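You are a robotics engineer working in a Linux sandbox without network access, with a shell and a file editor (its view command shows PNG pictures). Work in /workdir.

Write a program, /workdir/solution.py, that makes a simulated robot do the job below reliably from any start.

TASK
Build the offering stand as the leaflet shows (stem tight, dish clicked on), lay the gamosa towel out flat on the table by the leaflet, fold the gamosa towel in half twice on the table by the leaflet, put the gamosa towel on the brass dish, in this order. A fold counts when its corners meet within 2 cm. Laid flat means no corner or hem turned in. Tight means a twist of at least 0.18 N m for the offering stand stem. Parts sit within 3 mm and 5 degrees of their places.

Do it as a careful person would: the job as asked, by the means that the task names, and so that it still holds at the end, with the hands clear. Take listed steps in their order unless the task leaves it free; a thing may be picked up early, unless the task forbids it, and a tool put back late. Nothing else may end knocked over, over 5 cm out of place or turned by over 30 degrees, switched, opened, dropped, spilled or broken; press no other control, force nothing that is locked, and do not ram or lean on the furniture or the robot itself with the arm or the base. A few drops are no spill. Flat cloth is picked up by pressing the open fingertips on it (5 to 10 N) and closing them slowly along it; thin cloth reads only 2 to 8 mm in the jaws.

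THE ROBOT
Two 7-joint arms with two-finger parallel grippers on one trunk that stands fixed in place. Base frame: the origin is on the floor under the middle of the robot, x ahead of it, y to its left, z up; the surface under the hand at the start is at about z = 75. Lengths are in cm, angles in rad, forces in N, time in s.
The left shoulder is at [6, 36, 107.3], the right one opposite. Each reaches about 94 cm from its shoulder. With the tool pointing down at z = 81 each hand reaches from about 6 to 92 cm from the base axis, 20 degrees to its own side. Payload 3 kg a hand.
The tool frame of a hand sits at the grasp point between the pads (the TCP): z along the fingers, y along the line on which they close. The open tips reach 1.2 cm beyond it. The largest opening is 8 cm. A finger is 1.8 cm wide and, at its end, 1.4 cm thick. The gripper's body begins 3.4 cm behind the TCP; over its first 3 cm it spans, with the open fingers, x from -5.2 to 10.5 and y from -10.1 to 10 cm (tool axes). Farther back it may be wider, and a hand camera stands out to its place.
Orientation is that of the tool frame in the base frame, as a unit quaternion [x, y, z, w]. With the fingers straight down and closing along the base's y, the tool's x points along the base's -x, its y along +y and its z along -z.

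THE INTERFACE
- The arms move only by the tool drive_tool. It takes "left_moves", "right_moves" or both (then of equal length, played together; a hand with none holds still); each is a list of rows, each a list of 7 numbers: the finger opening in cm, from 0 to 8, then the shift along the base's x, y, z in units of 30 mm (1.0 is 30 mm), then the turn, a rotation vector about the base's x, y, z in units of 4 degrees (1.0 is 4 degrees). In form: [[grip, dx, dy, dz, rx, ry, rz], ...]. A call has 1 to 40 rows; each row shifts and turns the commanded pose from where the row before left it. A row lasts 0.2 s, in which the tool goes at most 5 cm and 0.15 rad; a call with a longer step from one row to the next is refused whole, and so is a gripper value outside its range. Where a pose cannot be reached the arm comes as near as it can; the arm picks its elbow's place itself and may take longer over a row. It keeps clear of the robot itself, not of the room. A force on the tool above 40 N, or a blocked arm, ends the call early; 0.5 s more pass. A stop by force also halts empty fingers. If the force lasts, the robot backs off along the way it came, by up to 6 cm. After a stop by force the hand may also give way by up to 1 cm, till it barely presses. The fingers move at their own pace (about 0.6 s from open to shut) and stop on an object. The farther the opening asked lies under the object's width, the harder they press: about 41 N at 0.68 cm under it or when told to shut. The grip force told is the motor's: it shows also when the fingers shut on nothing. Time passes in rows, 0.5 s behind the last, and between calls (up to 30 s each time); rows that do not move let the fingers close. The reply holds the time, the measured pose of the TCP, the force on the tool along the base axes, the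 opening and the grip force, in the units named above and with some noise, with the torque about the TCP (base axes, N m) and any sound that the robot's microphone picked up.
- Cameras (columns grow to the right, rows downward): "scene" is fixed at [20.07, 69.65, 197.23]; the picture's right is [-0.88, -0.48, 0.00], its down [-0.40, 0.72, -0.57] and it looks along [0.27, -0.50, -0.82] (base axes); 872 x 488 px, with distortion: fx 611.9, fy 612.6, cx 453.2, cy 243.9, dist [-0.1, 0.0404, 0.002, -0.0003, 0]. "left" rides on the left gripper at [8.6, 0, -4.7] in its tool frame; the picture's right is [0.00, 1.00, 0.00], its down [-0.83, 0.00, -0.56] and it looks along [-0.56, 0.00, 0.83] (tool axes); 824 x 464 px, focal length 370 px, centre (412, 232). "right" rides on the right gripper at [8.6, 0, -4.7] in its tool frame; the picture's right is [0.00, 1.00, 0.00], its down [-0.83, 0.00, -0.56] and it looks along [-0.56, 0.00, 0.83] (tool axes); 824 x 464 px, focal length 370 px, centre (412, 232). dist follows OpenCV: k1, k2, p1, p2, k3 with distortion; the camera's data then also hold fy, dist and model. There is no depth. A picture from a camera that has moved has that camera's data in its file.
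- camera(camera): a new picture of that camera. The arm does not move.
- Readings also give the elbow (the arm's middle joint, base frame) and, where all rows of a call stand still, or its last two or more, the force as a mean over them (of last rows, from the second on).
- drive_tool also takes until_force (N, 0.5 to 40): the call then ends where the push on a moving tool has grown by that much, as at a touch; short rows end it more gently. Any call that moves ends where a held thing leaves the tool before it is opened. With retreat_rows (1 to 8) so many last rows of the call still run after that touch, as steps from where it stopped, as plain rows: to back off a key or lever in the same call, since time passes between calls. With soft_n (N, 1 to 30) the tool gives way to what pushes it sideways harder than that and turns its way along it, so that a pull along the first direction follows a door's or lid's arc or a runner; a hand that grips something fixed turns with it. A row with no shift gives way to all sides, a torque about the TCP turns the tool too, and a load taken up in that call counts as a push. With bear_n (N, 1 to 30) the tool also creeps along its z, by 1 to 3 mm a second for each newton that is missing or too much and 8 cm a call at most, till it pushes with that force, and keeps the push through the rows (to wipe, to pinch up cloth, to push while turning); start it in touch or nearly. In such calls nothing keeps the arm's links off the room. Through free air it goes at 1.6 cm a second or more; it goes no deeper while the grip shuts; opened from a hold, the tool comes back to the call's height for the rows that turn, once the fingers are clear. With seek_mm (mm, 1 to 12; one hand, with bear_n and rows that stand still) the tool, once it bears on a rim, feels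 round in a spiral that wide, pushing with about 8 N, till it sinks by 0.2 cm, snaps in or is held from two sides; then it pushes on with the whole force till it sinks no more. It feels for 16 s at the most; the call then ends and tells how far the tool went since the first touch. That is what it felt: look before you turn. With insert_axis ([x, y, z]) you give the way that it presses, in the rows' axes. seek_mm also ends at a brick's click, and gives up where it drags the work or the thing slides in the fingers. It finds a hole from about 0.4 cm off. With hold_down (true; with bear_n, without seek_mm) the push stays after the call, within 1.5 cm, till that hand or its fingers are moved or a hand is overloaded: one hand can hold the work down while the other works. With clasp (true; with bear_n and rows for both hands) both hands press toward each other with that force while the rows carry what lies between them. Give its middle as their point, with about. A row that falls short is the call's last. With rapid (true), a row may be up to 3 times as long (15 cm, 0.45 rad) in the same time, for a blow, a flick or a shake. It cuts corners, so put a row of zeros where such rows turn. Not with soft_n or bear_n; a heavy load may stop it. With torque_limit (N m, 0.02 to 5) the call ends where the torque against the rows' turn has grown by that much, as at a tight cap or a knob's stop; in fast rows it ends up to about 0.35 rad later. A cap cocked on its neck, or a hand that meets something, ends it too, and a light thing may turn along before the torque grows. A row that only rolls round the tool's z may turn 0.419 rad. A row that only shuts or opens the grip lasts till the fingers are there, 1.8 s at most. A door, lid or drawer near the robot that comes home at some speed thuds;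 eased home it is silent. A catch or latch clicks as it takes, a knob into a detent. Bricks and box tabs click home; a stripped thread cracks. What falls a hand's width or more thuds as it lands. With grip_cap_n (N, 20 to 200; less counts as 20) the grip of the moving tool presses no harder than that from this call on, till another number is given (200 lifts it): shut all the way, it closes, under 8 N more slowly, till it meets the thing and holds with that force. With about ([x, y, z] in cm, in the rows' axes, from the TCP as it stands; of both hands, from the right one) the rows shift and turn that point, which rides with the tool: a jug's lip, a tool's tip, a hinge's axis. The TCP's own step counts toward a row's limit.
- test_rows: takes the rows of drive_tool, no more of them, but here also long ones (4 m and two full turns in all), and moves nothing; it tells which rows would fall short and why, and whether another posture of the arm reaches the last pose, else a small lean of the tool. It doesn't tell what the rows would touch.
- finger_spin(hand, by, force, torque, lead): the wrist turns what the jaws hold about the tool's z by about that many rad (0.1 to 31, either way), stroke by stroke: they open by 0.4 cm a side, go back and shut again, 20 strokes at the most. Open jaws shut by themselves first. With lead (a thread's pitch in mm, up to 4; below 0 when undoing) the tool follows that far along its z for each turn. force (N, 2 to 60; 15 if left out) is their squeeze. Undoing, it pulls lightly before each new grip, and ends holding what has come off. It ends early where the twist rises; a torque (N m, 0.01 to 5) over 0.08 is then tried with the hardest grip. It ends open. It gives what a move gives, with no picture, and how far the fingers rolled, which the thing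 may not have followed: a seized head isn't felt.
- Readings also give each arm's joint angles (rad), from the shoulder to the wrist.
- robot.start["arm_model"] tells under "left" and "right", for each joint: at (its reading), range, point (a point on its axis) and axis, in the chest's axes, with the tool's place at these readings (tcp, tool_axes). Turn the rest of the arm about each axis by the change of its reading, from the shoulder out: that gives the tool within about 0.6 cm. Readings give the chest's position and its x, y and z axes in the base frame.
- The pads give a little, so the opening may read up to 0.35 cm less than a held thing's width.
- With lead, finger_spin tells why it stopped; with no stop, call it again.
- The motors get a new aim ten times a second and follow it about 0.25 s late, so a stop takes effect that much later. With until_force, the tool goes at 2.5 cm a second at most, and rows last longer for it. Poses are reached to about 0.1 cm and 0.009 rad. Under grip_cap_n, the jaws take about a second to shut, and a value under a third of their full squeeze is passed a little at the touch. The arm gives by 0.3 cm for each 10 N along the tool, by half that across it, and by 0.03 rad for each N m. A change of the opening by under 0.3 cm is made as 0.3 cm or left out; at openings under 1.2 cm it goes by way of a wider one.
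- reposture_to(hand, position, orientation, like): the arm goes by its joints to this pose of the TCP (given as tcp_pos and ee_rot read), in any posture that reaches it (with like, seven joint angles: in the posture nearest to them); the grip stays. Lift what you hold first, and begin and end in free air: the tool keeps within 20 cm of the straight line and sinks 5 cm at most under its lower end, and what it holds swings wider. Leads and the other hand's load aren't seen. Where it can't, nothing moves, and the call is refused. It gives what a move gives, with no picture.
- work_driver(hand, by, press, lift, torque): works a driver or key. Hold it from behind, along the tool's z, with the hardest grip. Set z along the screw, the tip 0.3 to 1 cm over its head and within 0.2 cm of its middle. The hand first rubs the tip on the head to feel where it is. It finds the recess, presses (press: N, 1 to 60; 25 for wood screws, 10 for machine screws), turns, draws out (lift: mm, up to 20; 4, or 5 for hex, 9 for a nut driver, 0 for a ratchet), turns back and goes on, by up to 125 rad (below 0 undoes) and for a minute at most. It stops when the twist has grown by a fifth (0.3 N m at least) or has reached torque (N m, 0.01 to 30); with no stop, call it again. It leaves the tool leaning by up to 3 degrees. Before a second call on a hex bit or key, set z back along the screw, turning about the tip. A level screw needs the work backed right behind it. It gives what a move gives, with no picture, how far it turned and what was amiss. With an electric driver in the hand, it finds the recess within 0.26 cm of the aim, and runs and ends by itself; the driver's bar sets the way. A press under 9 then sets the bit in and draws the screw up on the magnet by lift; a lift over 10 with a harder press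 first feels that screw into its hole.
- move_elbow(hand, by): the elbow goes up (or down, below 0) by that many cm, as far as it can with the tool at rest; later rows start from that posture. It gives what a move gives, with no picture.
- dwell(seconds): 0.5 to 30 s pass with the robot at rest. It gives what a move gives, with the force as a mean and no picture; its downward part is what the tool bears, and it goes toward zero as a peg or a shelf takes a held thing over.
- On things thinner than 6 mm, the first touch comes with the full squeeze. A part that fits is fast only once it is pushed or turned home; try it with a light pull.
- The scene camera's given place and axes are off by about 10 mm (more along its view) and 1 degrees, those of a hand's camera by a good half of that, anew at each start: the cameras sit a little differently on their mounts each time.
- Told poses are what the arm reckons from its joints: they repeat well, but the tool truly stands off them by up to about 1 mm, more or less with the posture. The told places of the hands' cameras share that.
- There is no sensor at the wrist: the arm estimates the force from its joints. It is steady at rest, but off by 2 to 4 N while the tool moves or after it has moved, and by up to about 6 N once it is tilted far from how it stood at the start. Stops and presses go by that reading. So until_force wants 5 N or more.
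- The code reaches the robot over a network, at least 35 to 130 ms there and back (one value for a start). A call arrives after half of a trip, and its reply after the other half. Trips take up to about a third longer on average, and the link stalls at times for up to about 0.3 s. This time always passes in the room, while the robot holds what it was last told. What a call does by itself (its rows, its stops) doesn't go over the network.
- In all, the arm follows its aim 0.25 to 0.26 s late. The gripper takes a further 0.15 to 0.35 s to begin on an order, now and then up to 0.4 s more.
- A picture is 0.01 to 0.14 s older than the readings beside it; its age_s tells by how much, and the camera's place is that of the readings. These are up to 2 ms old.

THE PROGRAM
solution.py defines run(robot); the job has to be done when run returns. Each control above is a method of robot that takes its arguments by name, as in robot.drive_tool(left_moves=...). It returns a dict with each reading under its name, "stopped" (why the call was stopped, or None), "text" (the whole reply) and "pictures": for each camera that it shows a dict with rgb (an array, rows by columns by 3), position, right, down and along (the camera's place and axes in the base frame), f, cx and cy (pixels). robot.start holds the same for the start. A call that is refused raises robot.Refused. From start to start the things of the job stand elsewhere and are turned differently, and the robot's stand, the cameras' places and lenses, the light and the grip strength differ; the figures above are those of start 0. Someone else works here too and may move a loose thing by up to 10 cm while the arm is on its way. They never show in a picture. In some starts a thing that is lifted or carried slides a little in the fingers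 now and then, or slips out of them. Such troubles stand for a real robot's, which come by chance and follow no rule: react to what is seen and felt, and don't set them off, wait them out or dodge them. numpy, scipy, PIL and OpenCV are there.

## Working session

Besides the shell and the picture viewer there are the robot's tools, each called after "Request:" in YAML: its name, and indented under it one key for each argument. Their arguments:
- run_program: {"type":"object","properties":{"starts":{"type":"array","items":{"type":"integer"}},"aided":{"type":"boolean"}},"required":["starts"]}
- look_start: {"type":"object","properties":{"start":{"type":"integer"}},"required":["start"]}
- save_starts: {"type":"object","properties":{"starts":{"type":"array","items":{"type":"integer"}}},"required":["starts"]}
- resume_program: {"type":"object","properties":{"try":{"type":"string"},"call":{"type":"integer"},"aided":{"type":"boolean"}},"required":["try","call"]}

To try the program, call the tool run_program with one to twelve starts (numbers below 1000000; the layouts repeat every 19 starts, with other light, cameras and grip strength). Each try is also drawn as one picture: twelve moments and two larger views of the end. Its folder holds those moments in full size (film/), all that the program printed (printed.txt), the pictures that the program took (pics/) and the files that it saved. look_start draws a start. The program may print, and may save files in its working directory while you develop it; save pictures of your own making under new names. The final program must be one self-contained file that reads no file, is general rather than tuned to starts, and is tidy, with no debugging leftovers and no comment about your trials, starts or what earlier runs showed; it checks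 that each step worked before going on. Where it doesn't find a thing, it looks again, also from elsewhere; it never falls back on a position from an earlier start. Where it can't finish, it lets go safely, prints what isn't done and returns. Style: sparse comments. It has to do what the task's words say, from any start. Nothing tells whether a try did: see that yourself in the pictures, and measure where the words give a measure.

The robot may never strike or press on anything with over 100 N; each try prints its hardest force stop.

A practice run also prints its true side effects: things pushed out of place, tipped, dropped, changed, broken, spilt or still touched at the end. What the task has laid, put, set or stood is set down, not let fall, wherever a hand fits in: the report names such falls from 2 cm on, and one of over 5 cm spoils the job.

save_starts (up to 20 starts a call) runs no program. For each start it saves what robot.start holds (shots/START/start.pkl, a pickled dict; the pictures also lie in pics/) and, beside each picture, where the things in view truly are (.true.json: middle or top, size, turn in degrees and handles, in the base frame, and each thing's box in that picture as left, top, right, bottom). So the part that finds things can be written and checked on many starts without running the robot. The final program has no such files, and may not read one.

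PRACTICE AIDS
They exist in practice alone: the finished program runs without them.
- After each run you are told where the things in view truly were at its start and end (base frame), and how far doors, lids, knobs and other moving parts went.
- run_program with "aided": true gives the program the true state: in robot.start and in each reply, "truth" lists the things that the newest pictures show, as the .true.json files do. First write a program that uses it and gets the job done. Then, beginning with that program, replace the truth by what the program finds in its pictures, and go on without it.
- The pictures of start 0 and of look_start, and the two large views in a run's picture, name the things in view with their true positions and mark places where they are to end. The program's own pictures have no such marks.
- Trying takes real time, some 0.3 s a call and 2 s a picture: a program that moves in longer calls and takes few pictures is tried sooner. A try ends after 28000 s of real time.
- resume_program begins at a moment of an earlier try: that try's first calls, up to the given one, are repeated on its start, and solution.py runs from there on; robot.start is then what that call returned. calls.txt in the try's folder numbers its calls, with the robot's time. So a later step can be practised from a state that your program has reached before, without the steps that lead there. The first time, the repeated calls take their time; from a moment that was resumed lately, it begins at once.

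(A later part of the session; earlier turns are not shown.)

```bash
cd /workdir/dev; cat src/f_cloth.py src/h_run.py src/c_survey.py; for f in x_hook.py x_tow.py x_full.py x_dry.py x_dry1.py; do echo "#### $f"; cat $f; done
```

```text
def red(colours):
    """How red each place of a map is against the reddest near it; wood, white and glare give none."""
    excess = np.maximum(colours[..., 0] - colours[..., 1] - 2 * np.maximum(colours[..., 1] - colours[..., 2], 0), 0)
    return ramp(excess / np.maximum(cv2.dilate(excess, disc(1)), 0.3 * colours[..., 0] + 10), 0.25, 0.65)


def white(colours):
    green, blue, _ = chroma(colours)
    return ramp(green, -0.06, -0.02) * ramp(blue, -0.2, -0.12)


def disc(width):
    return cv2.getStructuringElement(cv2.MORPH_ELLIPSE, (2 * round(width / 2 / Sheet.STEP) + 1,) * 2)


class Corner:
    """A corner of the towel: its tip, and the directions of the red long hem and of the white end from there."""
    DIAMOND = np.array([4.3, 4.1])
    PRINT = [(grid(low, high, 0.2).reshape(-1, 2), is_red) for low, high, is_red in (
        ((0.3, 0.3), (1.7, 1.1), True), ((2.0, 0.3), (4.0, 1.1), True), ((1.6, 1.8), (1.6, 3.6), True),
        ((-0.9, 0.2), (-0.3, 1.4), False), ((0.2, -0.9), (3.6, -0.3), False), ((0.3, 1.9), (0.9, 3.5), False),
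        ((2.3, 1.9), (3.1, 2.9), False))]

    def __init__(self, tip, hem, end, score=1.0, curled=False):
        self.tip, self.hem, self.end, self.score, self.curled = tip, hem, end, score, curled
        self.inward = unit(hem + end)
        self.side = 1 if end @ left_of(hem) > 0 else -1

    @classmethod
    def facing(cls, tip, angle):
        """A corner of the folded towel, with its end running at an angle and its hem to the left of that."""
        return cls(np.array(tip, float), left_of(heading(angle)), heading(angle))

    def spot(self, insets):
        return self.tip + np.asarray(insets) @ [self.hem, self.end]

    def middle(self, size):
        return self.spot(size / 2)


class Sheet:
    """The towel from above: a map of its red print, and the outline of all cloth that hangs together with it."""
    STEP = 0.125

    def __init__(self, view, low=(-2, -14), high=(LEAFLET - 0.5, HALF_WIDTH + 2), z=TABLE + 0.1):
        self.points = grid(low, high, self.STEP)
        colours, self.seen = view.sample(at(self.points, z))
        self.red = (red(colours) * self.seen).astype(np.float32)
        pale = white(colours) * self.seen
        pale *= (self.points[..., 0] > 0.8) | (colours[..., 1] > 0.8 * np.percentile(colours[..., 1] * pale, 98))
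        cloth = (cv2.GaussianBlur(pale.astype(np.float32), (0, 0), 1) > 0.5) | (self.red > 0.5)
        cloth = cv2.morphologyEx(cv2.morphologyEx(cloth.astype(np.uint8), cv2.MORPH_CLOSE, disc(0.8)), cv2.MORPH_OPEN, disc(0.5))
        _, labels = cv2.connectedComponents(cloth)
        amounts = np.bincount(labels.ravel(), (self.red * cloth).ravel()) * self.STEP ** 2
        self.mask = binary_fill_holes((labels == amounts.argmax()) & (amounts.max() > 2))
        self.cloth = self.points[self.mask]
        dot, gap, frame = (self.filtered([(np.vstack([radius * around(24) for radius in radii]), True)])
                           for radii in ((0.1, 0.25), (0.7,), (1.15, 1.25)))
        self.diamonds = np.minimum(dot, frame) - gap

    def filtered(self, pattern):
        half = round(4.5 / self.STEP)
        kernel = np.zeros((2 * half + 1,) * 2, np.float32)
        for spots, is_red in pattern:
            np.add.at(kernel, tuple(np.round(spots / self.STEP).astype(int).T + half), (1 if is_red else -1) / len(spots))
        return cv2.filter2D(self.red, -1, kernel, borderType=cv2.BORDER_CONSTANT)

    def amount(self, layer, points):
        index = ((points - self.points[0, 0]) / self.STEP)[..., ::-1].astype(np.float32)
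        return cv2.remap(layer.astype(np.float32), index.reshape(-1, index.shape[-2], 2), None, cv2.INTER_LINEAR).reshape(index.shape[:-1])

    def refine_corner(self, tip, angle, turn):
        best = None
        for reach, twist in ((0.3, 8), (0.1, 3)):
            options = grid((-2,) * 4, (2,) * 4, 1).reshape(-1, 4) * [reach / 2, reach / 2, rad(twist) / 2, rad(twist)]
            options += [*tip, angle, angle + turn * math.pi / 2] if best is None else best
            axes = heading(options[:, 2:])
            scores = np.prod([abs(self.amount(self.red, options[:, None, :2] + spots @ axes).mean(1) - (not is_red))
                              for spots, is_red in Corner.PRINT], 0) - 0.1 * abs((axes[:, 0] * axes[:, 1]).sum(1))
            best = options[scores.argmax()]
        axes = heading(best[2:])
        diamond = self.amount(self.diamonds, best[:2] + grid((3.6, 3.3), (5.2, 5.1), 0.1).reshape(-1, 2) @ axes).max()
        return Corner(best[:2], *axes, float(scores.max() * (0.5 + 0.5 * ramp(diamond, 0.2, 0.5))))

    def corners(self, least=0.6):
        """The corners that the print shows, the clearest first."""
        shapes = list(itertools.product(np.radians(np.arange(0, 360, 10)), (1, -1)))
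        scores = np.array([self.filtered([(spots @ [heading(angle), turn * left_of(heading(angle))], is_red) for spots, is_red in Corner.PRINT])
                           for angle, turn in shapes])
        best, which = scores.max(0), scores.argmax(0)
        peaks = np.argwhere((best == cv2.dilate(best, disc(1))) & (best > 1.7) & (cv2.erode(self.seen.astype(np.uint8), disc(3), borderValue=0) > 0))
        found = [self.refine_corner(self.points[i, j], *shapes[which[i, j]]) for i, j in peaks]
        found = sorted((corner for corner in found if corner.score > least), key=lambda corner: -corner.score)
        return [corner for i, corner in enumerate(found) if all(norm(corner.tip - other.tip) > 2 for other in found[:i])]

    def diamond_places(self):
        marks = cv2.GaussianBlur(self.diamonds, (0, 0), 1)
        return self.points[(marks == cv2.dilate(marks, disc(3))) & (marks > 0.25)]

    def curled_corners(self, goal, side):
        """Corners whose tips may stand up, told by a diamond beside a hem that runs roughly toward a goal."""
        found = []
        for diamond, extra in itertools.product(self.diamond_places(), np.radians(np.arange(-40, 41, 3))):
            hem = heading(angle_of(goal - diamond) + extra)
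            axes = np.array([hem, side * left_of(hem)])
            tip = diamond - Corner.DIAMOND @ axes
            band, beside = (self.amount(self.red, tip + grid((4, low), (10, low + 0.6), 0.2) @ axes).mean() for low in (0.4, -1.1))
            found.append(Corner(tip, *axes, band - beside, curled=True))
        return sorted((corner for corner in found if corner.score > 0.85), key=lambda corner: -corner.score)

    def hem_corners(self, ahead):
        """The corners of the long hem from which the towel runs ahead, told by their diamonds whatever the tips do."""
        pairs = [(a, b) for a, b in itertools.permutations(self.diamond_places(), 2) if a[1] - b[1] > 27 and norm(a - b) < 35]
        if not pairs:
            return []
        a, b = min(pairs, key=lambda pair: sum(pair) @ ahead)
        end = left_of(unit(b - a)) * np.sign(left_of(b - a) @ ahead)
        return [Corner(diamond - Corner.DIAMOND @ [hem, end], hem, end, curled=True) for diamond, hem in ((a, unit(b - a)), (b, unit(a - b)))
                if norm(self.edge(diamond, -end) - diamond) < 6]

    def again(self, corner):
        """A known corner as this picture shows it."""
        axes = np.array([corner.hem, corner.end])
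        seen = self.corners(0.6 if corner.curled else 0.25) + self.curled_corners(corner.tip + 40 * corner.hem, corner.side)
        for other in seen + [Corner(diamond - Corner.DIAMOND @ axes, *axes, curled=True) for diamond in self.diamond_places()]:
            if other.side == corner.side and norm(other.tip - corner.tip) < 3.5:
                return other
        raise Trouble('the corner was lost from sight')

    def edge(self, point, direction):
        """Where the cloth ends on the line from a point in a direction."""
        offsets = self.cloth - point
        offsets = offsets[abs(offsets @ left_of(direction)) < 1]
        if not len(offsets):
            raise Trouble('the edge of the towel was not found')
        return point + direction * np.percentile(offsets @ direction, 99.5)

    def bluntness(self, corner):
        """How far the outline at a corner stays behind the point where its two edges would meet."""
        axes = np.array([corner.hem, corner.end])
        offsets = (self.cloth - corner.tip) @ np.linalg.inv(axes)
        offsets = offsets[(offsets < 5.5).all(1)]
        edges = [offsets[offsets[:, 1 - i] > 2.5, i] for i in (0, 1)]
        if not all(map(len, edges)):
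            return math.inf
        return (np.sort(offsets.sum(1))[:2].mean() - sum(np.percentile(edge, 1) for edge in edges)) / math.sqrt(2)

    def outer_tip(self):
        """The end of the red hem that sticks out farthest, taken as a corner however it is creased."""
        hems = self.points[cv2.morphologyEx((self.mask & (self.red > 0.5)).astype(np.uint8), cv2.MORPH_OPEN, disc(0.75)) > 0]
        if not len(hems):
            return []
        tip = hems[(np.linalg.norm(hems - self.cloth.mean(0), axis=1) - 0.25 * hems[:, 1]).argmax()]
        near = self.mask & (np.linalg.norm(self.points - tip, axis=2) < 6)
        offsets = self.points[near] - tip
        inward = unit(offsets.mean(0))
        side = 1 if offsets @ left_of(inward) @ self.red[near] < 0 else -1
        return [Corner(tip, *heading(angle_of(inward) + side * np.radians([-45, 45])), score=0.0)]

    def hem_middle(self, tips, inward):
        """The middle of a long hem, halfway between the inner red bands."""
        bands = []
        for tip, other in (tips, tips[::-1]):
            line = tip + 2.8 * inward + np.outer(np.arange(5.9, 8.5, 0.05), unit(other - tip))
            weights = self.amount(self.red, line)
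            if not 0.12 < weights.mean() < 0.5:
                raise Trouble('a band of the print is not where it should be')
            bands.append(weights @ line / weights.sum())
        return self.edge(np.mean(bands, 0), -inward)

    def tip(self, direction):
        """The outermost point of the cloth in a direction."""
        if not len(self.cloth):
            raise Trouble('the towel was not found')
        return self.cloth[np.argsort(self.cloth @ direction)[-3:]].mean(0)

    def top_corner(self, toward):
        """The corner of a folded towel's top layer, told by the row of diamonds that runs from it roughly toward a direction."""
        pairs = [(a, b) for a, b in itertools.permutations(self.diamond_places(), 2) if abs(norm(b - a) - 4.5) < 0.7 and (b - a) @ toward > 0]
        if not pairs:
            raise Trouble('the top layer does not lie flat')
        first, second = min(pairs, key=lambda pair: pair[0] @ toward)
        end = unit(sum(b - a for a, b in pairs if unit(b - a) @ unit(second - first) > 0.95))
        return Corner.facing(first - Corner.DIAMOND @ [left_of(end), end], angle_of(end))

    def stack(self, hem, end):
        """At a stack of corners: the tip of their common outline, and that of the top layer, told by its first diamond."""
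        axes = np.array([hem, end])
        hems = self.points[self.mask & (self.red > 0.5)] @ axes.T
        if not len(hems):
            raise Trouble('the towel was not found')
        outer = np.percentile(hems[(hems < hems[hems.sum(1).argmin()] + 2.5).all(1)], 3, axis=0) @ axes
        spots = grid((3, 2.3), (7.5, 6.5), 0.1).reshape(-1, 2)
        marks = self.amount(self.diamonds, outer + spots @ axes)
        if marks.max() < 0.3:
            raise Trouble('the top corner does not lie flat')
        return outer, outer + np.maximum(spots[marks.argmax()] - Corner.DIAMOND, 0) @ axes


def run(robot):
    rig = Rig(robot)
    try:
        views = persist('find the table', lambda: survey(rig), lambda: [hand.park() for hand in rig.hands], 3)
        stand = Stand(rig)
        stand.build(views)
        rig.right.park()
        Towel(rig, stand.dish.place).serve()
    except (Stuck, Trouble) as step:
        print(f'Not done: {step}, and what follows it.')
    for hand in rig.hands:
        with suppress(Trouble):
            hand.open(8)
            hand.park()


def survey(rig):
    """Looks round with both hands, calibrates their cameras and takes the table's frame."""
    views = {hand: [] for hand in rig.hands}
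    for x, y, z, yaw, tilt in ((42, 22, 116, 35, 30), (32, 22, 125, 0, 20), (52, 22, 122, 0, 8),
                               (48, 42, 118, -50, 30), (62, 38, 120, -95, 20)):
        rig.move({hand: [viewpoint(np.array([x, y * hand.side, z]), rad(yaw) * hand.side, rad(tilt))] for hand in rig.hands})
        for hand in rig.hands:
            views[hand].append(hand.look())
    for hand in rig.hands:
        calibrate(hand, views[hand])
    views = views[rig.left] + views[rig.right]
    origin, yaw, score = find_table(views)
    if score < 0.6:
        raise Trouble('the table was not found')
    rig.adopt_frame(origin, yaw)
    for view in views:
        view.eye, view.axes = rig.local(view.eye), rig.axes.T @ view.axes
    return views


def overhead(hand, place, height, yaw=None, tilt=rad(10)):
    """Brings the camera straight over a place, at a yaw near the given one, and takes a picture."""
    easy = hand.easy_yaw(place)
    wanted = hand.pose.yaw if yaw is None else yaw
    poses = [viewpoint(at(place, TABLE + height), option, tilt) for option in easy + np.radians(np.arange(-135, 136, 15))]
    poses.sort(key=lambda pose: abs(pose.yaw - wanted) + max(hand.stretch(pose) - 66, 34 - hand.stretch(pose), 0))
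    for pose in poses[:8]:
        way = hand.way_to(hand.reaching(pose), pose.pos[2])
        if hand.can(*way):
            hand.move(*way)
            return hand.look()
    raise Trouble('no viewpoint is in reach')
#### x_hook.py
import re, pickle as _pk, time as _tm
np.set_printoptions(precision=2, suppress=True, linewidth=200)
T0 = _tm.time(); SPENT = {}; CAP = [56]; LOG = []; TRUTH = {}; _look = Hand.look; _call = Rig.call; CALLS = [0]
def _c(self, control, **kw):
    CALLS[0] += 1
    if _tm.time() - T0 > CAP[0] * 60: print('CAP'); raise SystemExit
    t0 = _tm.time(); r = _call(self, control, **kw); e = SPENT.setdefault(control, [0, 0]); e[0] += 1; e[1] += _tm.time() - t0
    if r.get('truth'):
        for t in r['truth']:
            if 'centre' in t or t['name'] not in TRUTH: TRUTH[t['name']] = t
    return r
Rig.call = _c
def true(rig, name, key='centre'):
    return rig.local([t for n, t in TRUTH.items() if n.endswith(name)][0][key])
def _l(self):
    v = _look(self); rig = self.rig
    import inspect
    tr = {n: {k: (rig.local(x) if k in ('centre', 'own_corners') else x) for k, x in t.items()} for n, t in TRUTH.items()}
    LOG.append(dict(call=CALLS[0], hand=self.name, png=cv2.imencode('.png', v.raw)[1], view={k: x for k, x in v.__dict__.items() if k not in ('raw', 'rgb')}, pos=self.pos, rot=self.rot, grip=self.grip, truth=tr,
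                    by=[f.function for f in inspect.stack()[1:4]], frame=(rig.origin, rig.axes)))
    return v
Hand.look = _l
def dump(rig):
    out = []
    for e in LOG:
        v = e['view']; h = getattr(rig, e['hand'])
        out.append(dict(e, balance=h.balance, mount=h.mount))
    _pk.dump(out, open('log.pkl', 'wb'))
VERB = [1]
def watch(owner, name, show):
    f = getattr(owner, name) if not isinstance(owner, dict) else owner[name]
    def g(*a, **k):
        r = f(*a, **k)
        if VERB[0]:
            s = show(r, *a, **k)
            if s: print(s, end=' ')
        return r
    owner.__setitem__(name, g) if isinstance(owner, dict) else setattr(owner, name, g)
_drive = Rig.drive
def _d(self, rows, **o):
    try: return _drive(self, rows, **o)
    except Trouble as t:
        print('\n  !call', CALLS[0], t, [(h.name[0], h.pos.round(1).tolist(), h.gap) for h in rows], re.findall(r'[^\n]*out of reach[^\n]*', self.state['text'])); raise
Rig.drive = _d
RIG = []
#### x_tow.py
def corners_true(rig):
    return true(rig, 'towel', 'own_corners')
def tw(rig, tag=''):
    rig.call('camera', camera='scene')
    if 'gamosa towel' not in TRUTH: return
    t = TRUTH['gamosa towel']; k = corners_true(rig)
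    d = np.linalg.norm(k[:, None] - k[None], axis=2); d2 = np.linalg.norm(k[:, None, :2] - k[None, :, :2], axis=2)
    x = ' SPREAD %.1f/%.1f' % (d2.max(), d.max()) if d.max() < 9 else ' PAIRS %.1f %.1f' % tuple(np.sort(d[np.triu_indices(4, 1)])[:2]) if np.sort(d[np.triu_indices(4, 1)])[1] < 5 else ''
    print('\n W%d' % CALLS[0], _tm.strftime('%M'), tag, str(k.round(1).tolist()).replace(', ', ',').replace('],[', ' ').strip('[]'), t['lies_open'], t['top_z'], x, end=' '); return k
watch(Sheet, 'corners', lambda r, *a: '<' + ' '.join('%.1f,%.1f%s%.1f' % (*c.tip, '?RL'[c.side], c.score) for c in r) + '>')
watch(Sheet, 'stack', lambda r, *a: 'out%.1f,%.1f top%.1f,%.1f' % (*r[0], *r[1]))
for name in ('lay', 'smooth', 'fold_across', 'draw_out', 'push_out', 'offer', 'drop_off'):
    watch(Towel, name, lambda r, t, *a, name=name: tw(t.rig, name) is None and '')
watch(Towel, 'pinch', lambda r, t, hs: 'p' + '/'.join('%.2f' % h.gap for h in hs))
watch(Sheet, 'top_corner', lambda r, *a: 'tc%.1f,%.1f@%.0f:%.1f' % (*r.tip, math.degrees(angle_of(r.hem)), r.score))
watch(Towel, 'clamp', lambda r, t, *a: 'c%.2f' % t.right.gap)
_chk = Towel.check
def _check(self, tips, what):
    print('chk%.1f' % max(norm(a - b) for a, b in itertools.combinations(tips, 2)), end=' ')
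    if 'second' in what: tw(self.rig, 'packet')
    return _chk(self, tips, what)
Towel.check = _check
watch(Sheet, 'curled_corners', lambda r, *a: r and 'curl%.1f,%.1f:%.1f' % (*r[0].tip, r[0].score))
def _held(r, t, *a):
    t.rig.call('camera', camera='scene'); k = corners_true(t.rig); p = t.right.pos + TIP * t.right.rot[:, 2]
    return 'l%.2f A%s D%s' % (t.left.gap, *(((k[i] - p) @ t.right.rot)[::2].round(1) for i in np.argsort(np.linalg.norm(k - p, axis=1))[:2]))
watch(Towel, 'scoop', _held)
watch(Towel, 'turn_out', lambda *a: 'TO')
#### x_full.py
RIG = []
_run = run; _R = Rig.__init__
def _ri(self, robot): _R(self, robot); RIG[:] = [self]
Rig.__init__ = _ri
def spent(): return 'real %d cpu %d %s robot %d' % (_tm.time() - T0, _tm.process_time(), ' '.join('%s %d/%ds' % (k[:6], *v) for k, v in SPENT.items()), RIG[0].state.get('clock', 0))
watch(Stand, 'build', lambda r, s, *a: 'STATE %d %s %s' % (CALLS[0], {'dish': s.dish.place.round(2).tolist()}, spent()))
def run(robot):
    try: _run(robot)
    except SystemExit: pass
    finally: dump(RIG[0]); print('\nEND', spent())
#### x_dry.py
import re, inspect
np.set_printoptions(precision=1, suppress=True)
def P(v): return '(%s)' % ','.join('%.0f' % x for x in v)
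def run(robot):
    rig = Rig(robot); survey(rig); L, R = rig.hands
    t = Towel(rig, np.array([22.5, -29])); print(rig.origin[:2].round(), end=' ')
    R.park(); p = L.reaching(Pose((14, 26, 84), L.easy_yaw(np.array([14, 26])))); L.move(p.level(95)); t.pinch({L: p})
    with suppress(Trouble): t.go(L, p.level(105), Pose((14, 52, 108), p.yaw), Pose((14, 54, 85), p.yaw))
    L.open(8); L.park()
    R.grip = 0; p = R.reaching(Pose((22, -10, 76), R.easy_yaw(np.array([22, -10]))))
    R.move(p.level(95), p.level(81)); R.touch(-6 * UP); 
    with suppress(Trouble): R.move(R.pose.moved([-6, -19.5, 0]), step=1.5, bear_n=10)
    R.park()
    el = lambda: ' '.join(h.name[0] + P(rig.local(h.reading('elbow'))) for h in rig.hands)
    def by(): return '/'.join([f.function for f in inspect.stack()[2:9] if f.function not in ('move', 'go', 'together', 'drive', '<listcomp>', 'mv', 'run', '<lambda>', 'test')][:2])
    _drive = Rig.drive; _move = Rig.move
    def drive(self, rows, **o):
        o.pop('bear_n', None)
        try: return _drive(self, rows, **o)
        except Trouble as e:
            print('\n !', by(), [h.name[0] + P(h.pos) for h in rows], re.findall(r'(left|right)[^\n]*\(row \d+: (?:the arm would )?([^\n]*?) cm', self.state['text']) or e, el(), end=' ')
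            return {'stopped': 'x'}
    def mv(self, ways, step=4, turn=0.14, **o):
        worst = 99
        for h, path in self.paths(ways, 2, .1).items():
            for pose in path:
                q = hand_points(pose, 8); q = np.vstack([q, pose.pos - 20 * pose.rot[:, 2] + at(6 * around(8), 0) @ pose.rot.T])
                worst = min(worst, np.maximum(np.linalg.norm(q[:, :2] - t.dish, axis=1) - 16.3, q[:, 2] - 93.6).min())
        if worst < 2.5: print('\n dish %.1f' % worst, by(), end=' ')
        return _move(self, ways, max(step, 3), max(turn, .12), **o)
    Rig.drive = drive; Rig.move = mv
    def touch(h, shift, **k):
        if shift[2] < -2: h.move(h.pose.level(TABLE + TIP + .5))
    Hand.touch = touch; Hand.look = lambda h: None; Hand.gap = 0.5
    Towel.check = Towel.pair = lambda *a: None; Towel.tauten = lambda *a: 37
    _call = Rig.call; Rig.call = lambda s, c, **k: None if c == 'dwell' else _call(s, c, **k)
    class Fake:
        cloth = grid((13, 3), (19, 35), .25).reshape(-1, 2); mask = None
        def __init__(s, *a): pass
        def again(s, c): return c
        def amount(s, *a): return np.ones(1)
        def hem_middle(s, tips, inward): return np.mean(tips, 0)
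        def edge(s, p, d): return p + 3 * d
        def stack(s, *a): return np.array([4.2, .5]), np.array([4.5, 1.])
    globals()['Sheet'] = Fake
    C = lambda x, y, a, s=-1: Corner(np.array([x, y]), heading(rad(a)), heading(rad(a + 90 * s)))
    def folded(self, hand, middle, size, level=TABLE):
        gaze(hand, middle - [2, 3], level - TABLE + 17 + 0.7 * size[1]); return seq.pop(0)(), Fake()
    Towel.folded = folded
    FP = []; _fp = Towel.free_pointing
    Towel.free_pointing = lambda *a: FP.append(math.degrees(_fp(*a))) or rad(FP[-1])
    def margin(hand, shift, both=False, pose=None):
        a = hand.pose; b = pose or a; n = 16
        first = rig.rows(rig.paths({hand: [b]}, 3, .14))[hand] if pose else []
        rows = {hand: first + [rig.row(hand.grip, b, b.moved(unit(shift)))] * n}
        if both: rows[L if hand is R else R] = [[0.] * 7] * len(rows[hand])
        text = rig.call('test_rows', **{h.name + '_moves': r for h, r in rows.items()})['text']
        m = re.findall(r'\(row (\d+): (?:the arm would meet the )?(.)', text)
        return '%d%s' % (int(m[0][0]) - 1 - len(first), m[0][1]) if m else '>%d' % n
    def elbow(h, d):
        with suppress(Trouble): rig.call('move_elbow', hand=h.name, by=d)
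    def test(name, f):
        try: f()
        except Trouble as e: print('\n', name, 'trouble', e, end=' ')
    mx, my = t.middle; tips = [t.middle + v for v in ((-13.1, 20.6), (-13.1, -20.6), (13.1, -20.6), (13.1, 20.6))]
    seq = [lambda: C(mx - 12.8, 5, 90), lambda: C(-4, 5, 90 + FP[-1]), lambda: C(4.2, 0, 92), lambda: C(-3.4 - 1.4 * rad(FP[-1]), 5, 61), lambda: C(t.dish[0] - 2, -41, 105)]
    DRY(locals())
#### x_dry1.py
def DRY(v):
    globals().update({k: x for k, x in v.items() if k not in ('P',)})
    gaze(L, t.middle, 46); t.smooth(tips); gaze(L, t.middle, 46)
    _pinch = Towel.pinch
    def pinch(self, poses):
        L.move(poses[L].level(77)); up = np.array([0, 1., 0]); R.move(poses[R].moved([0, -12, -2]))
        m = lambda: margin(R, up) + '/' + margin(R, up, True)
        print('\nACROSS need 12:', m(), el(), 'leans', [margin(R, up, pose=Pose(R.pos + 2 * UP, 0, (rad(a), 0))) for a in (8, 28, 38)], end=' ')
        elbow(L, 30); print('Lup', m(), el(), end=' '); elbow(R, 30); print('Rup', m(), el(), end=' ')
        for _ in range(2): elbow(L, -4); print('Ldn', m(), P(rig.local(L.reading('elbow'))), end=' ')
        elbow(L, 30)
        L.move(Pose(L.pos + 2 * UP, 0, L.pose.lean + (rad(14), 0))); print('Lfwd', m(), end=' ')
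        L.move(Pose(L.pos, 0, poses[L].lean + (0, rad(-15)))); print('Lside', m(), end=' ')
        L.move(poses[L].moved([0, 10, 5])); raise Trouble('x')
    Towel.pinch = pinch
    with suppress(Trouble): t.fold_across(Fake(), tips)
    Towel.pinch = _pinch; t.withdraw()
    _scoop = Towel.scoop
    def scoop(self, edge, inward):
        hem = at(left_of(inward), 0); a = Pose(at(edge + inward * 1.85, 77) + 8 * hem, angle_of(inward) - math.pi / 2)
        L.grip = 4.5; L.move(a.moved(8 * UP), a)
        m = lambda: margin(L, -hem) + '/' + margin(L, -hem, True)
        ml = lambda: [margin(L, -hem, pose=Pose(a.pos, a.yaw, -hem[:2] * rad(x))) for x in (10, 18)]
        print('\nSCOOP need 8:', m(), el(), 'leans', ml(), end=' ')
        elbow(L, 30); print('Lup', m(), ml(), el(), end=' '); elbow(R, 30); print('Rup', m(), ml(), el(), end=' ')
        _scoop(self, edge, inward)
    Towel.scoop = scoop
    test('along', lambda: t.offer(t.fold_along(np.array([mx, 14]))))
```

```bash
cd /workdir/dev; cat src/b_view.py src/d_parts.py
```

```text
class View:
    """A hand camera's picture, with its pose corrected for how the camera sits on its mount."""

    def __init__(self, picture, hand):
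        self.raw = np.ascontiguousarray(picture['rgb'], np.uint8)
        self.told_eye = hand.rig.local(picture['position']) + hand.bias
        self.told_axes = hand.rig.axes.T @ np.array([picture[key] for key in ('right', 'down', 'along')], float).T
        self.focal, self.centre = picture['f'], np.array([picture['cx'], picture['cy']]) - 0.5
        self.remount(hand.mount)
        self.rebalance(hand.balance)

    def remount(self, mount):
        self.eye = self.told_eye + self.told_axes @ mount[:3]
        self.axes = self.told_axes @ turned(mount[3:])

    def rebalance(self, balance):
        self.rgb = cv2.GaussianBlur(np.minimum(self.raw * balance, 255).astype(np.float32), (0, 0), 0.6)

    def pixels(self, points):
        local = (np.asarray(points, float) - self.eye) @ self.axes
        return local[..., :2] / np.maximum(local[..., 2:], 1e-3) * self.focal + self.centre

    def rays(self, pixels):
        flat = (np.asarray(pixels, float) - self.centre) / self.focal
        rays = np.concatenate([flat, np.ones_like(flat[..., :1])], -1) @ self.axes.T
        return rays / np.linalg.norm(rays, axis=-1, keepdims=True)

    def clear(self, pixels, floor=FINGER_ROW):
        """Whether pixels lie in the picture and above the band that the fingers travel in."""
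        u, v = pixels[..., 0], pixels[..., 1]
        height, width = self.raw.shape[:2]
        return (u > 2) & (u < width - 3) & (v > 2) & (v < min(floor, height - 3))

    def colours(self, pixels):
        pixels = pixels.astype(np.float32)
        colours = cv2.remap(self.rgb, pixels.reshape(len(pixels), -1, 2), None, cv2.INTER_LINEAR, borderMode=cv2.BORDER_REPLICATE)
        return colours.reshape(pixels.shape[:-1] + (3,))

    def sample(self, points, floor=FINGER_ROW):
        pixels = self.pixels(points)
        return self.colours(pixels), self.clear(pixels, floor)


def steepest_rise(profile):
    rise = np.maximum(np.diff(profile), 0)
    first = max(rise.argmax() - 2, 0)
    weights = rise[first:first + 5] + 1e-6
    return first + 0.5 + weights @ np.arange(len(weights)) / weights.sum()


def find_pads(views):
    """The outer tip corners of the two open pads in the picture, and the colour of the grey fingers beside them."""
    stack = np.array([view.raw for view in views])
    colour, brightest = stack.mean(0), cv2.GaussianBlur(stack.max((0, 3)).astype(np.float32), (0, 0), 0.8)
    grey = colour.max(2)
    dark = (brightest < 1.5 * np.percentile(brightest[340:], 6) + 12).astype(np.uint8)
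    dark[:280] = 0
    count, labels, stats, middles = cv2.connectedComponentsWithStats(cv2.morphologyEx(dark, cv2.MORPH_OPEN, np.ones((9, 9))))
    corners, greys = [], []
    for side in (-1, 1):
        pad = max(range(1, count), key=lambda i: stats[i, 4] * ((middles[i, 0] - views[0].centre[0]) * side > 0))
        rows, columns = np.nonzero(labels == pad)
        top = int(np.percentile(rows, 2))
        lines = np.arange(top + 8, min(top + 38, rows.max()))
        rough = [side * (side * columns[rows == v]).max() for v in lines]
        edge = np.polyfit(lines, [u + side * (steepest_rise(grey[v, u + side * np.arange(-5, 7)]) - 5)
                                  for u, v in zip(rough, lines)], 1)
        tip = np.median([top + 4 - steepest_rise(grey[top + 4 - np.arange(14), int(np.polyval(edge, top)) - side * i])
                         for i in range(10, 28)])
        corners.append([np.polyval(edge, tip), tip])
        greys += [colour[v, u + side * 9] for u, v in zip(rough, lines)]
    return np.array(corners), np.median(greys, 0)


def match_features(views):
    sift = cv2.SIFT_create(2500, contrastThreshold=0.02)
    features, pairs = [], []
    for view in views:
        points, looks = sift.detectAndCompute(cv2.cvtColor(view.raw[:FINGER_ROW], cv2.COLOR_RGB2GRAY), None)
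        features.append((view, np.array([point.pt for point in points]) - 0.25, looks))
    for (a, pixels_a, looks_a), (b, pixels_b, looks_b) in itertools.combinations(features, 2):
        good = [(best.queryIdx, best.trainIdx) for best, second in cv2.BFMatcher().knnMatch(looks_a, looks_b, k=2)
                if best.distance < 0.8 * second.distance]
        if good and norm(a.told_eye - b.told_eye) > 2:
            first, second = np.array(good).T
            pairs.append((a, b, pixels_a[first], pixels_b[second]))
    return pairs


def calibrate(hand, views):
    """Finds the camera's white balance and its offset on its mount, with the hand still at the last view.

    The offset puts the pads where they are seen and makes the sight lines of matching features meet.
    """
    corners, grey = find_pads(views)
    pads = hand.pos + (PAD_CORNER * [[1, -1, 1], [1, 1, 1]]) @ hand.rot.T
    pairs = match_features(views)

    def misses(mount):
        for view in views:
            view.remount(mount)
        out = []
        for a, b, pixels_a, pixels_b in pairs:
            base, ray_a, ray_b = unit(b.eye - a.eye), a.rays(pixels_a), b.rays(pixels_b)
            plane_a, plane_b = np.cross(base, ray_a), np.cross(base, ray_b)
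            out.append((plane_a * ray_b).sum(1) * a.focal / np.sqrt((plane_a ** 2 + plane_b ** 2).sum(1)))
        return np.concatenate(out)

    def costs(mount):
        seen = misses(mount)[keep] / noise
        return np.concatenate([np.arcsinh(seen) * math.sqrt(60 / max(len(seen), 60)),
                               (views[-1].pixels(pads) - corners).ravel() / 0.7, mount / usual])

    mount, usual = np.zeros(6), np.array([0.5, 0.5, 1.0, 0.01, 0.01, 0.01])
    for gate, noise in ((0, 1.0), (12, 2.0), (4, 0.8), (1.5, 0.4)):
        keep = abs(misses(mount)) < gate
        mount = least_squares(costs, mount, x_scale=usual).x
    hand.mount, hand.balance = mount, grey.max() / grey
    for view in views:
        view.remount(hand.mount)
        view.rebalance(hand.balance)


def chroma(colours):
    """Log ratios of green to red and of blue to green, and the log brightness."""
    logs = np.log(colours + 6)
    return logs[..., 1] - logs[..., 0], logs[..., 2] - logs[..., 1], logs[..., 0]


def find_table(views):
    """The middle of the table's near edge and the table's yaw, from where its wood ends in all views."""
    step = 0.5
    points = grid((-20, -100), (140, 100), step)
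    slopes, counts = np.zeros(points.shape, np.float32), np.full(points.shape[:2], 1.5, np.float32)
    for view in views:
        colours, clear = view.sample(at(points, TABLE))
        green, _, light = chroma(colours)
        wood = cv2.GaussianBlur(0.7 * light - 4 * green, (0, 0), 1)
        clear = cv2.erode(clear.astype(np.uint8), np.ones((5, 5)))
        slopes += np.tanh(np.stack(np.gradient(wood), -1) / 0.1) * clear[..., None]
        counts += clear
    slopes /= counts[..., None]

    def best_at(yaw):
        axes = np.array([heading(yaw), left_of(heading(yaw))])
        places = grid((-10, -110), (130, 110), step) @ axes
        index = ((places - points[0, 0]) / step)[..., ::-1].astype(np.float32)
        ahead, aside = np.moveaxis(cv2.remap(slopes, index, None, cv2.INTER_LINEAR) @ axes.T, -1, 0)
        half, deep = round(HALF_WIDTH / step), round(LEAFLET / step)
        sides = np.roll(cv2.blur(aside, (1, deep)), -deep // 2, 0)
        score = (cv2.blur(ahead, (2 * half, 1)) + 0.5 * (np.roll(sides, half, 1) - np.roll(sides, -half, 1))
                 - 0.3 * np.roll(cv2.blur(ahead, (half, 1)), -deep, 0))
        best = np.unravel_index(score.argmax(), score.shape)
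        return float(score[best]), yaw, places[best]

    _, yaw, _ = max(best_at(yaw) for yaw in np.radians(np.arange(-75, 76, 1.5)))
    score, yaw, origin = max(best_at(yaw + extra) for extra in np.radians(np.arange(-1, 1.1, 0.25)))
    return origin, yaw, score


def brass(colours):
    green, blue, _ = chroma(colours)
    return np.maximum(ramp(green - blue, 0.1, 0.3), ramp(colours[..., :2].min(-1), 240, 252))


def silver(colours):
    green, blue, _ = chroma(colours)
    return ramp(green, -0.2, -0.02) * ramp(green - blue, 0.25, 0.1)


class Part:
    """A part of the stand: its circles as (radius, height), and where it was seen last."""

    def __init__(self, name, stuff, rims, bulk):
        self.name, self.stuff, self.rims, self.bulk = name, stuff, rims, bulk
        self.radius, self.level = rims[0]
        self.place = self.axis = None

    def outlines(self):
        yield None, self.radius * around(48), self.level


class Stem(Part):
    PROFILE = np.array([(-3.7, 0), (-3.55, 1.3), (-3.2, 2.15), (-2.7, 2.15), (-1.8, 1.15), (-0.6, 1.15), (0.2, 1.5),
                        (0.9, 1.2), (1.3, 1.4), (1.95, 2.7), (3.4, 2.7), (3.55, 0)])

    def outlines(self):
        """Standing, or lying with its head toward some side."""
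        yield from super().outlines()
        outline = np.vstack([self.PROFILE, self.PROFILE[::-1] * [1, -1]])
        for axis in around(120):
            yield axis, outline @ [axis, left_of(axis)], 2.4


def mosaic(views, stuff, points, z):
    """How much of a stuff the views show at the points, steep sight lines counting most, and where any of them sees."""
    total, weights = 0.0, 1e-9
    for view in views:
        colours, clear = view.sample(at(points, z))
        weight = clear * (1 + ((points - view.eye[:2]) ** 2).sum(-1) / (view.eye[2] - z) ** 2) ** -6.0
        total, weights = total + weight * stuff(colours), weights + weight
    return (total / weights).astype(np.float32), (weights > 1e-5).astype(np.float32)


def spot_part(views, part, others, low, high, step):
    """The best match of the part's outline in a box of the table: score, place and, if it lies, the way to its head."""
    margin = part.radius + 2.5
    points = grid(np.subtract(low, margin), np.add(high, margin), step)
    allowed = np.all((points >= low) & (points <= high), -1)
    for other in others:
        allowed &= np.linalg.norm(points - other.place, axis=-1) > other.bulk + part.bulk - 0.8
    maps, best, half = {}, (-1.0, None, None), round(margin / step)
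    for axis, outline, level in part.outlines():
        if level not in maps:
            maps[level] = mosaic(views, part.stuff, points, TABLE + level)
        amount, seen = maps[level]
        inside = np.zeros((2 * half + 1,) * 2, np.uint8)
        cv2.fillPoly(inside, [np.round((outline[:, ::-1] / step + half) * 16).astype(np.int32)], 1, shift=4)
        band = cv2.getStructuringElement(cv2.MORPH_ELLIPSE, (2 * round((0.8 + part.radius / 16) / step) + 1,) * 2)
        score = np.where(allowed, 0.0, -9.0)
        for sign, area in ((1, inside - cv2.erode(inside, band)), (-1, cv2.dilate(inside, band) - inside)):
            kernel = area / np.float32(area.sum())
            cover = cv2.filter2D(seen, -1, kernel, borderType=cv2.BORDER_CONSTANT)
            score += sign * cv2.filter2D(amount, -1, kernel, borderType=cv2.BORDER_CONSTANT) / np.maximum(cover, 0.1) - 9 * (cover < 0.6)
        index = np.unravel_index(score.argmax(), score.shape)
        if score[index] > best[0]:
            best = float(score[index]), points[index], axis
    return best


def rim_strength(view, rims, bases, axes=np.eye(3), floor=FINGER_ROW, blur=0.8):
    """For each base point: the mean contrast across circles about it, as far as they are in sight."""
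    total, count = 0.0, 0.0
    for radius, height in rims:
        pixels = view.pixels(bases[:, None] + at(radius * around(96), height) @ axes.T)
        across = (np.roll(pixels, 1, 1) - np.roll(pixels, -1, 1))[..., ::-1] * [1, -1]
        across *= blur / (np.linalg.norm(across, axis=-1, keepdims=True) + 1e-6)
        step = np.log((view.colours(pixels + across) + 8) / (view.colours(pixels - across) + 8))
        clear = view.clear(pixels, floor)
        total, count = total + (np.tanh(np.linalg.norm(step, axis=-1) / 0.3) * clear).sum(1), count + clear.sum(1)
    return total / np.maximum(count, 22 * len(rims))


def fit_rims(view, rims, base, reach, axes=np.eye(3), floor=FINGER_ROW):
    """Shifts a base point in its plane till the circles about it lie on edges."""
    for span, step, blur in ((reach, reach / 12, 1.5), (reach / 8, reach / 48, 0.8)):
        bases = base + at(grid((-span, -span), (span, span), step), 0).reshape(-1, 3) @ axes.T
        strength = rim_strength(view, rims, bases, axes, floor, blur)
        base = bases[strength.argmax()]
    return base, float(strength.max())


def fit_held_dish(view, rims, pivot, base, axes):
    """The base point and axes of a dish that has swung a little about the fingers and may have slid in them."""
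    def placed(change):
        spin = turned(axes @ change[:3] / 15)
        return pivot + spin @ (base - pivot) + axes @ [change[3], 0, change[4]], spin @ axes

    def cost(change, blur, rims):
        point, frame = placed(change)
        return 0.02 * change[3:] @ change[3:] - rim_strength(view, rims, point[None], frame, 464, blur)[0]

    def refined(change):
        for blur, size, circles in ((3, 0.2, rims[-2:]), (3, 0.15, rims), (1.5, 0.1, rims), (1, 0.05, rims)):
            fit = minimize(cost, change, (blur, circles), 'Nelder-Mead',
                           options={'initial_simplex': change + np.eye(6, 5) * size, 'xatol': 0.01, 'fatol': 3e-4})
            change = fit.x
        return fit

    guesses = grid((-0.4, -2.6, -2, 0, 0), (0.4, 0.6, 2, 0, 0), 0.2).reshape(-1, 5) * [3, 1, 1, 1, 1]
    guesses = sorted(guesses, key=lambda change: cost(change, 3, rims[-2:]))
    fit = min(map(refined, guesses[:6]), key=lambda fit: fit.fun)
    return *placed(fit.x), -fit.fun
```

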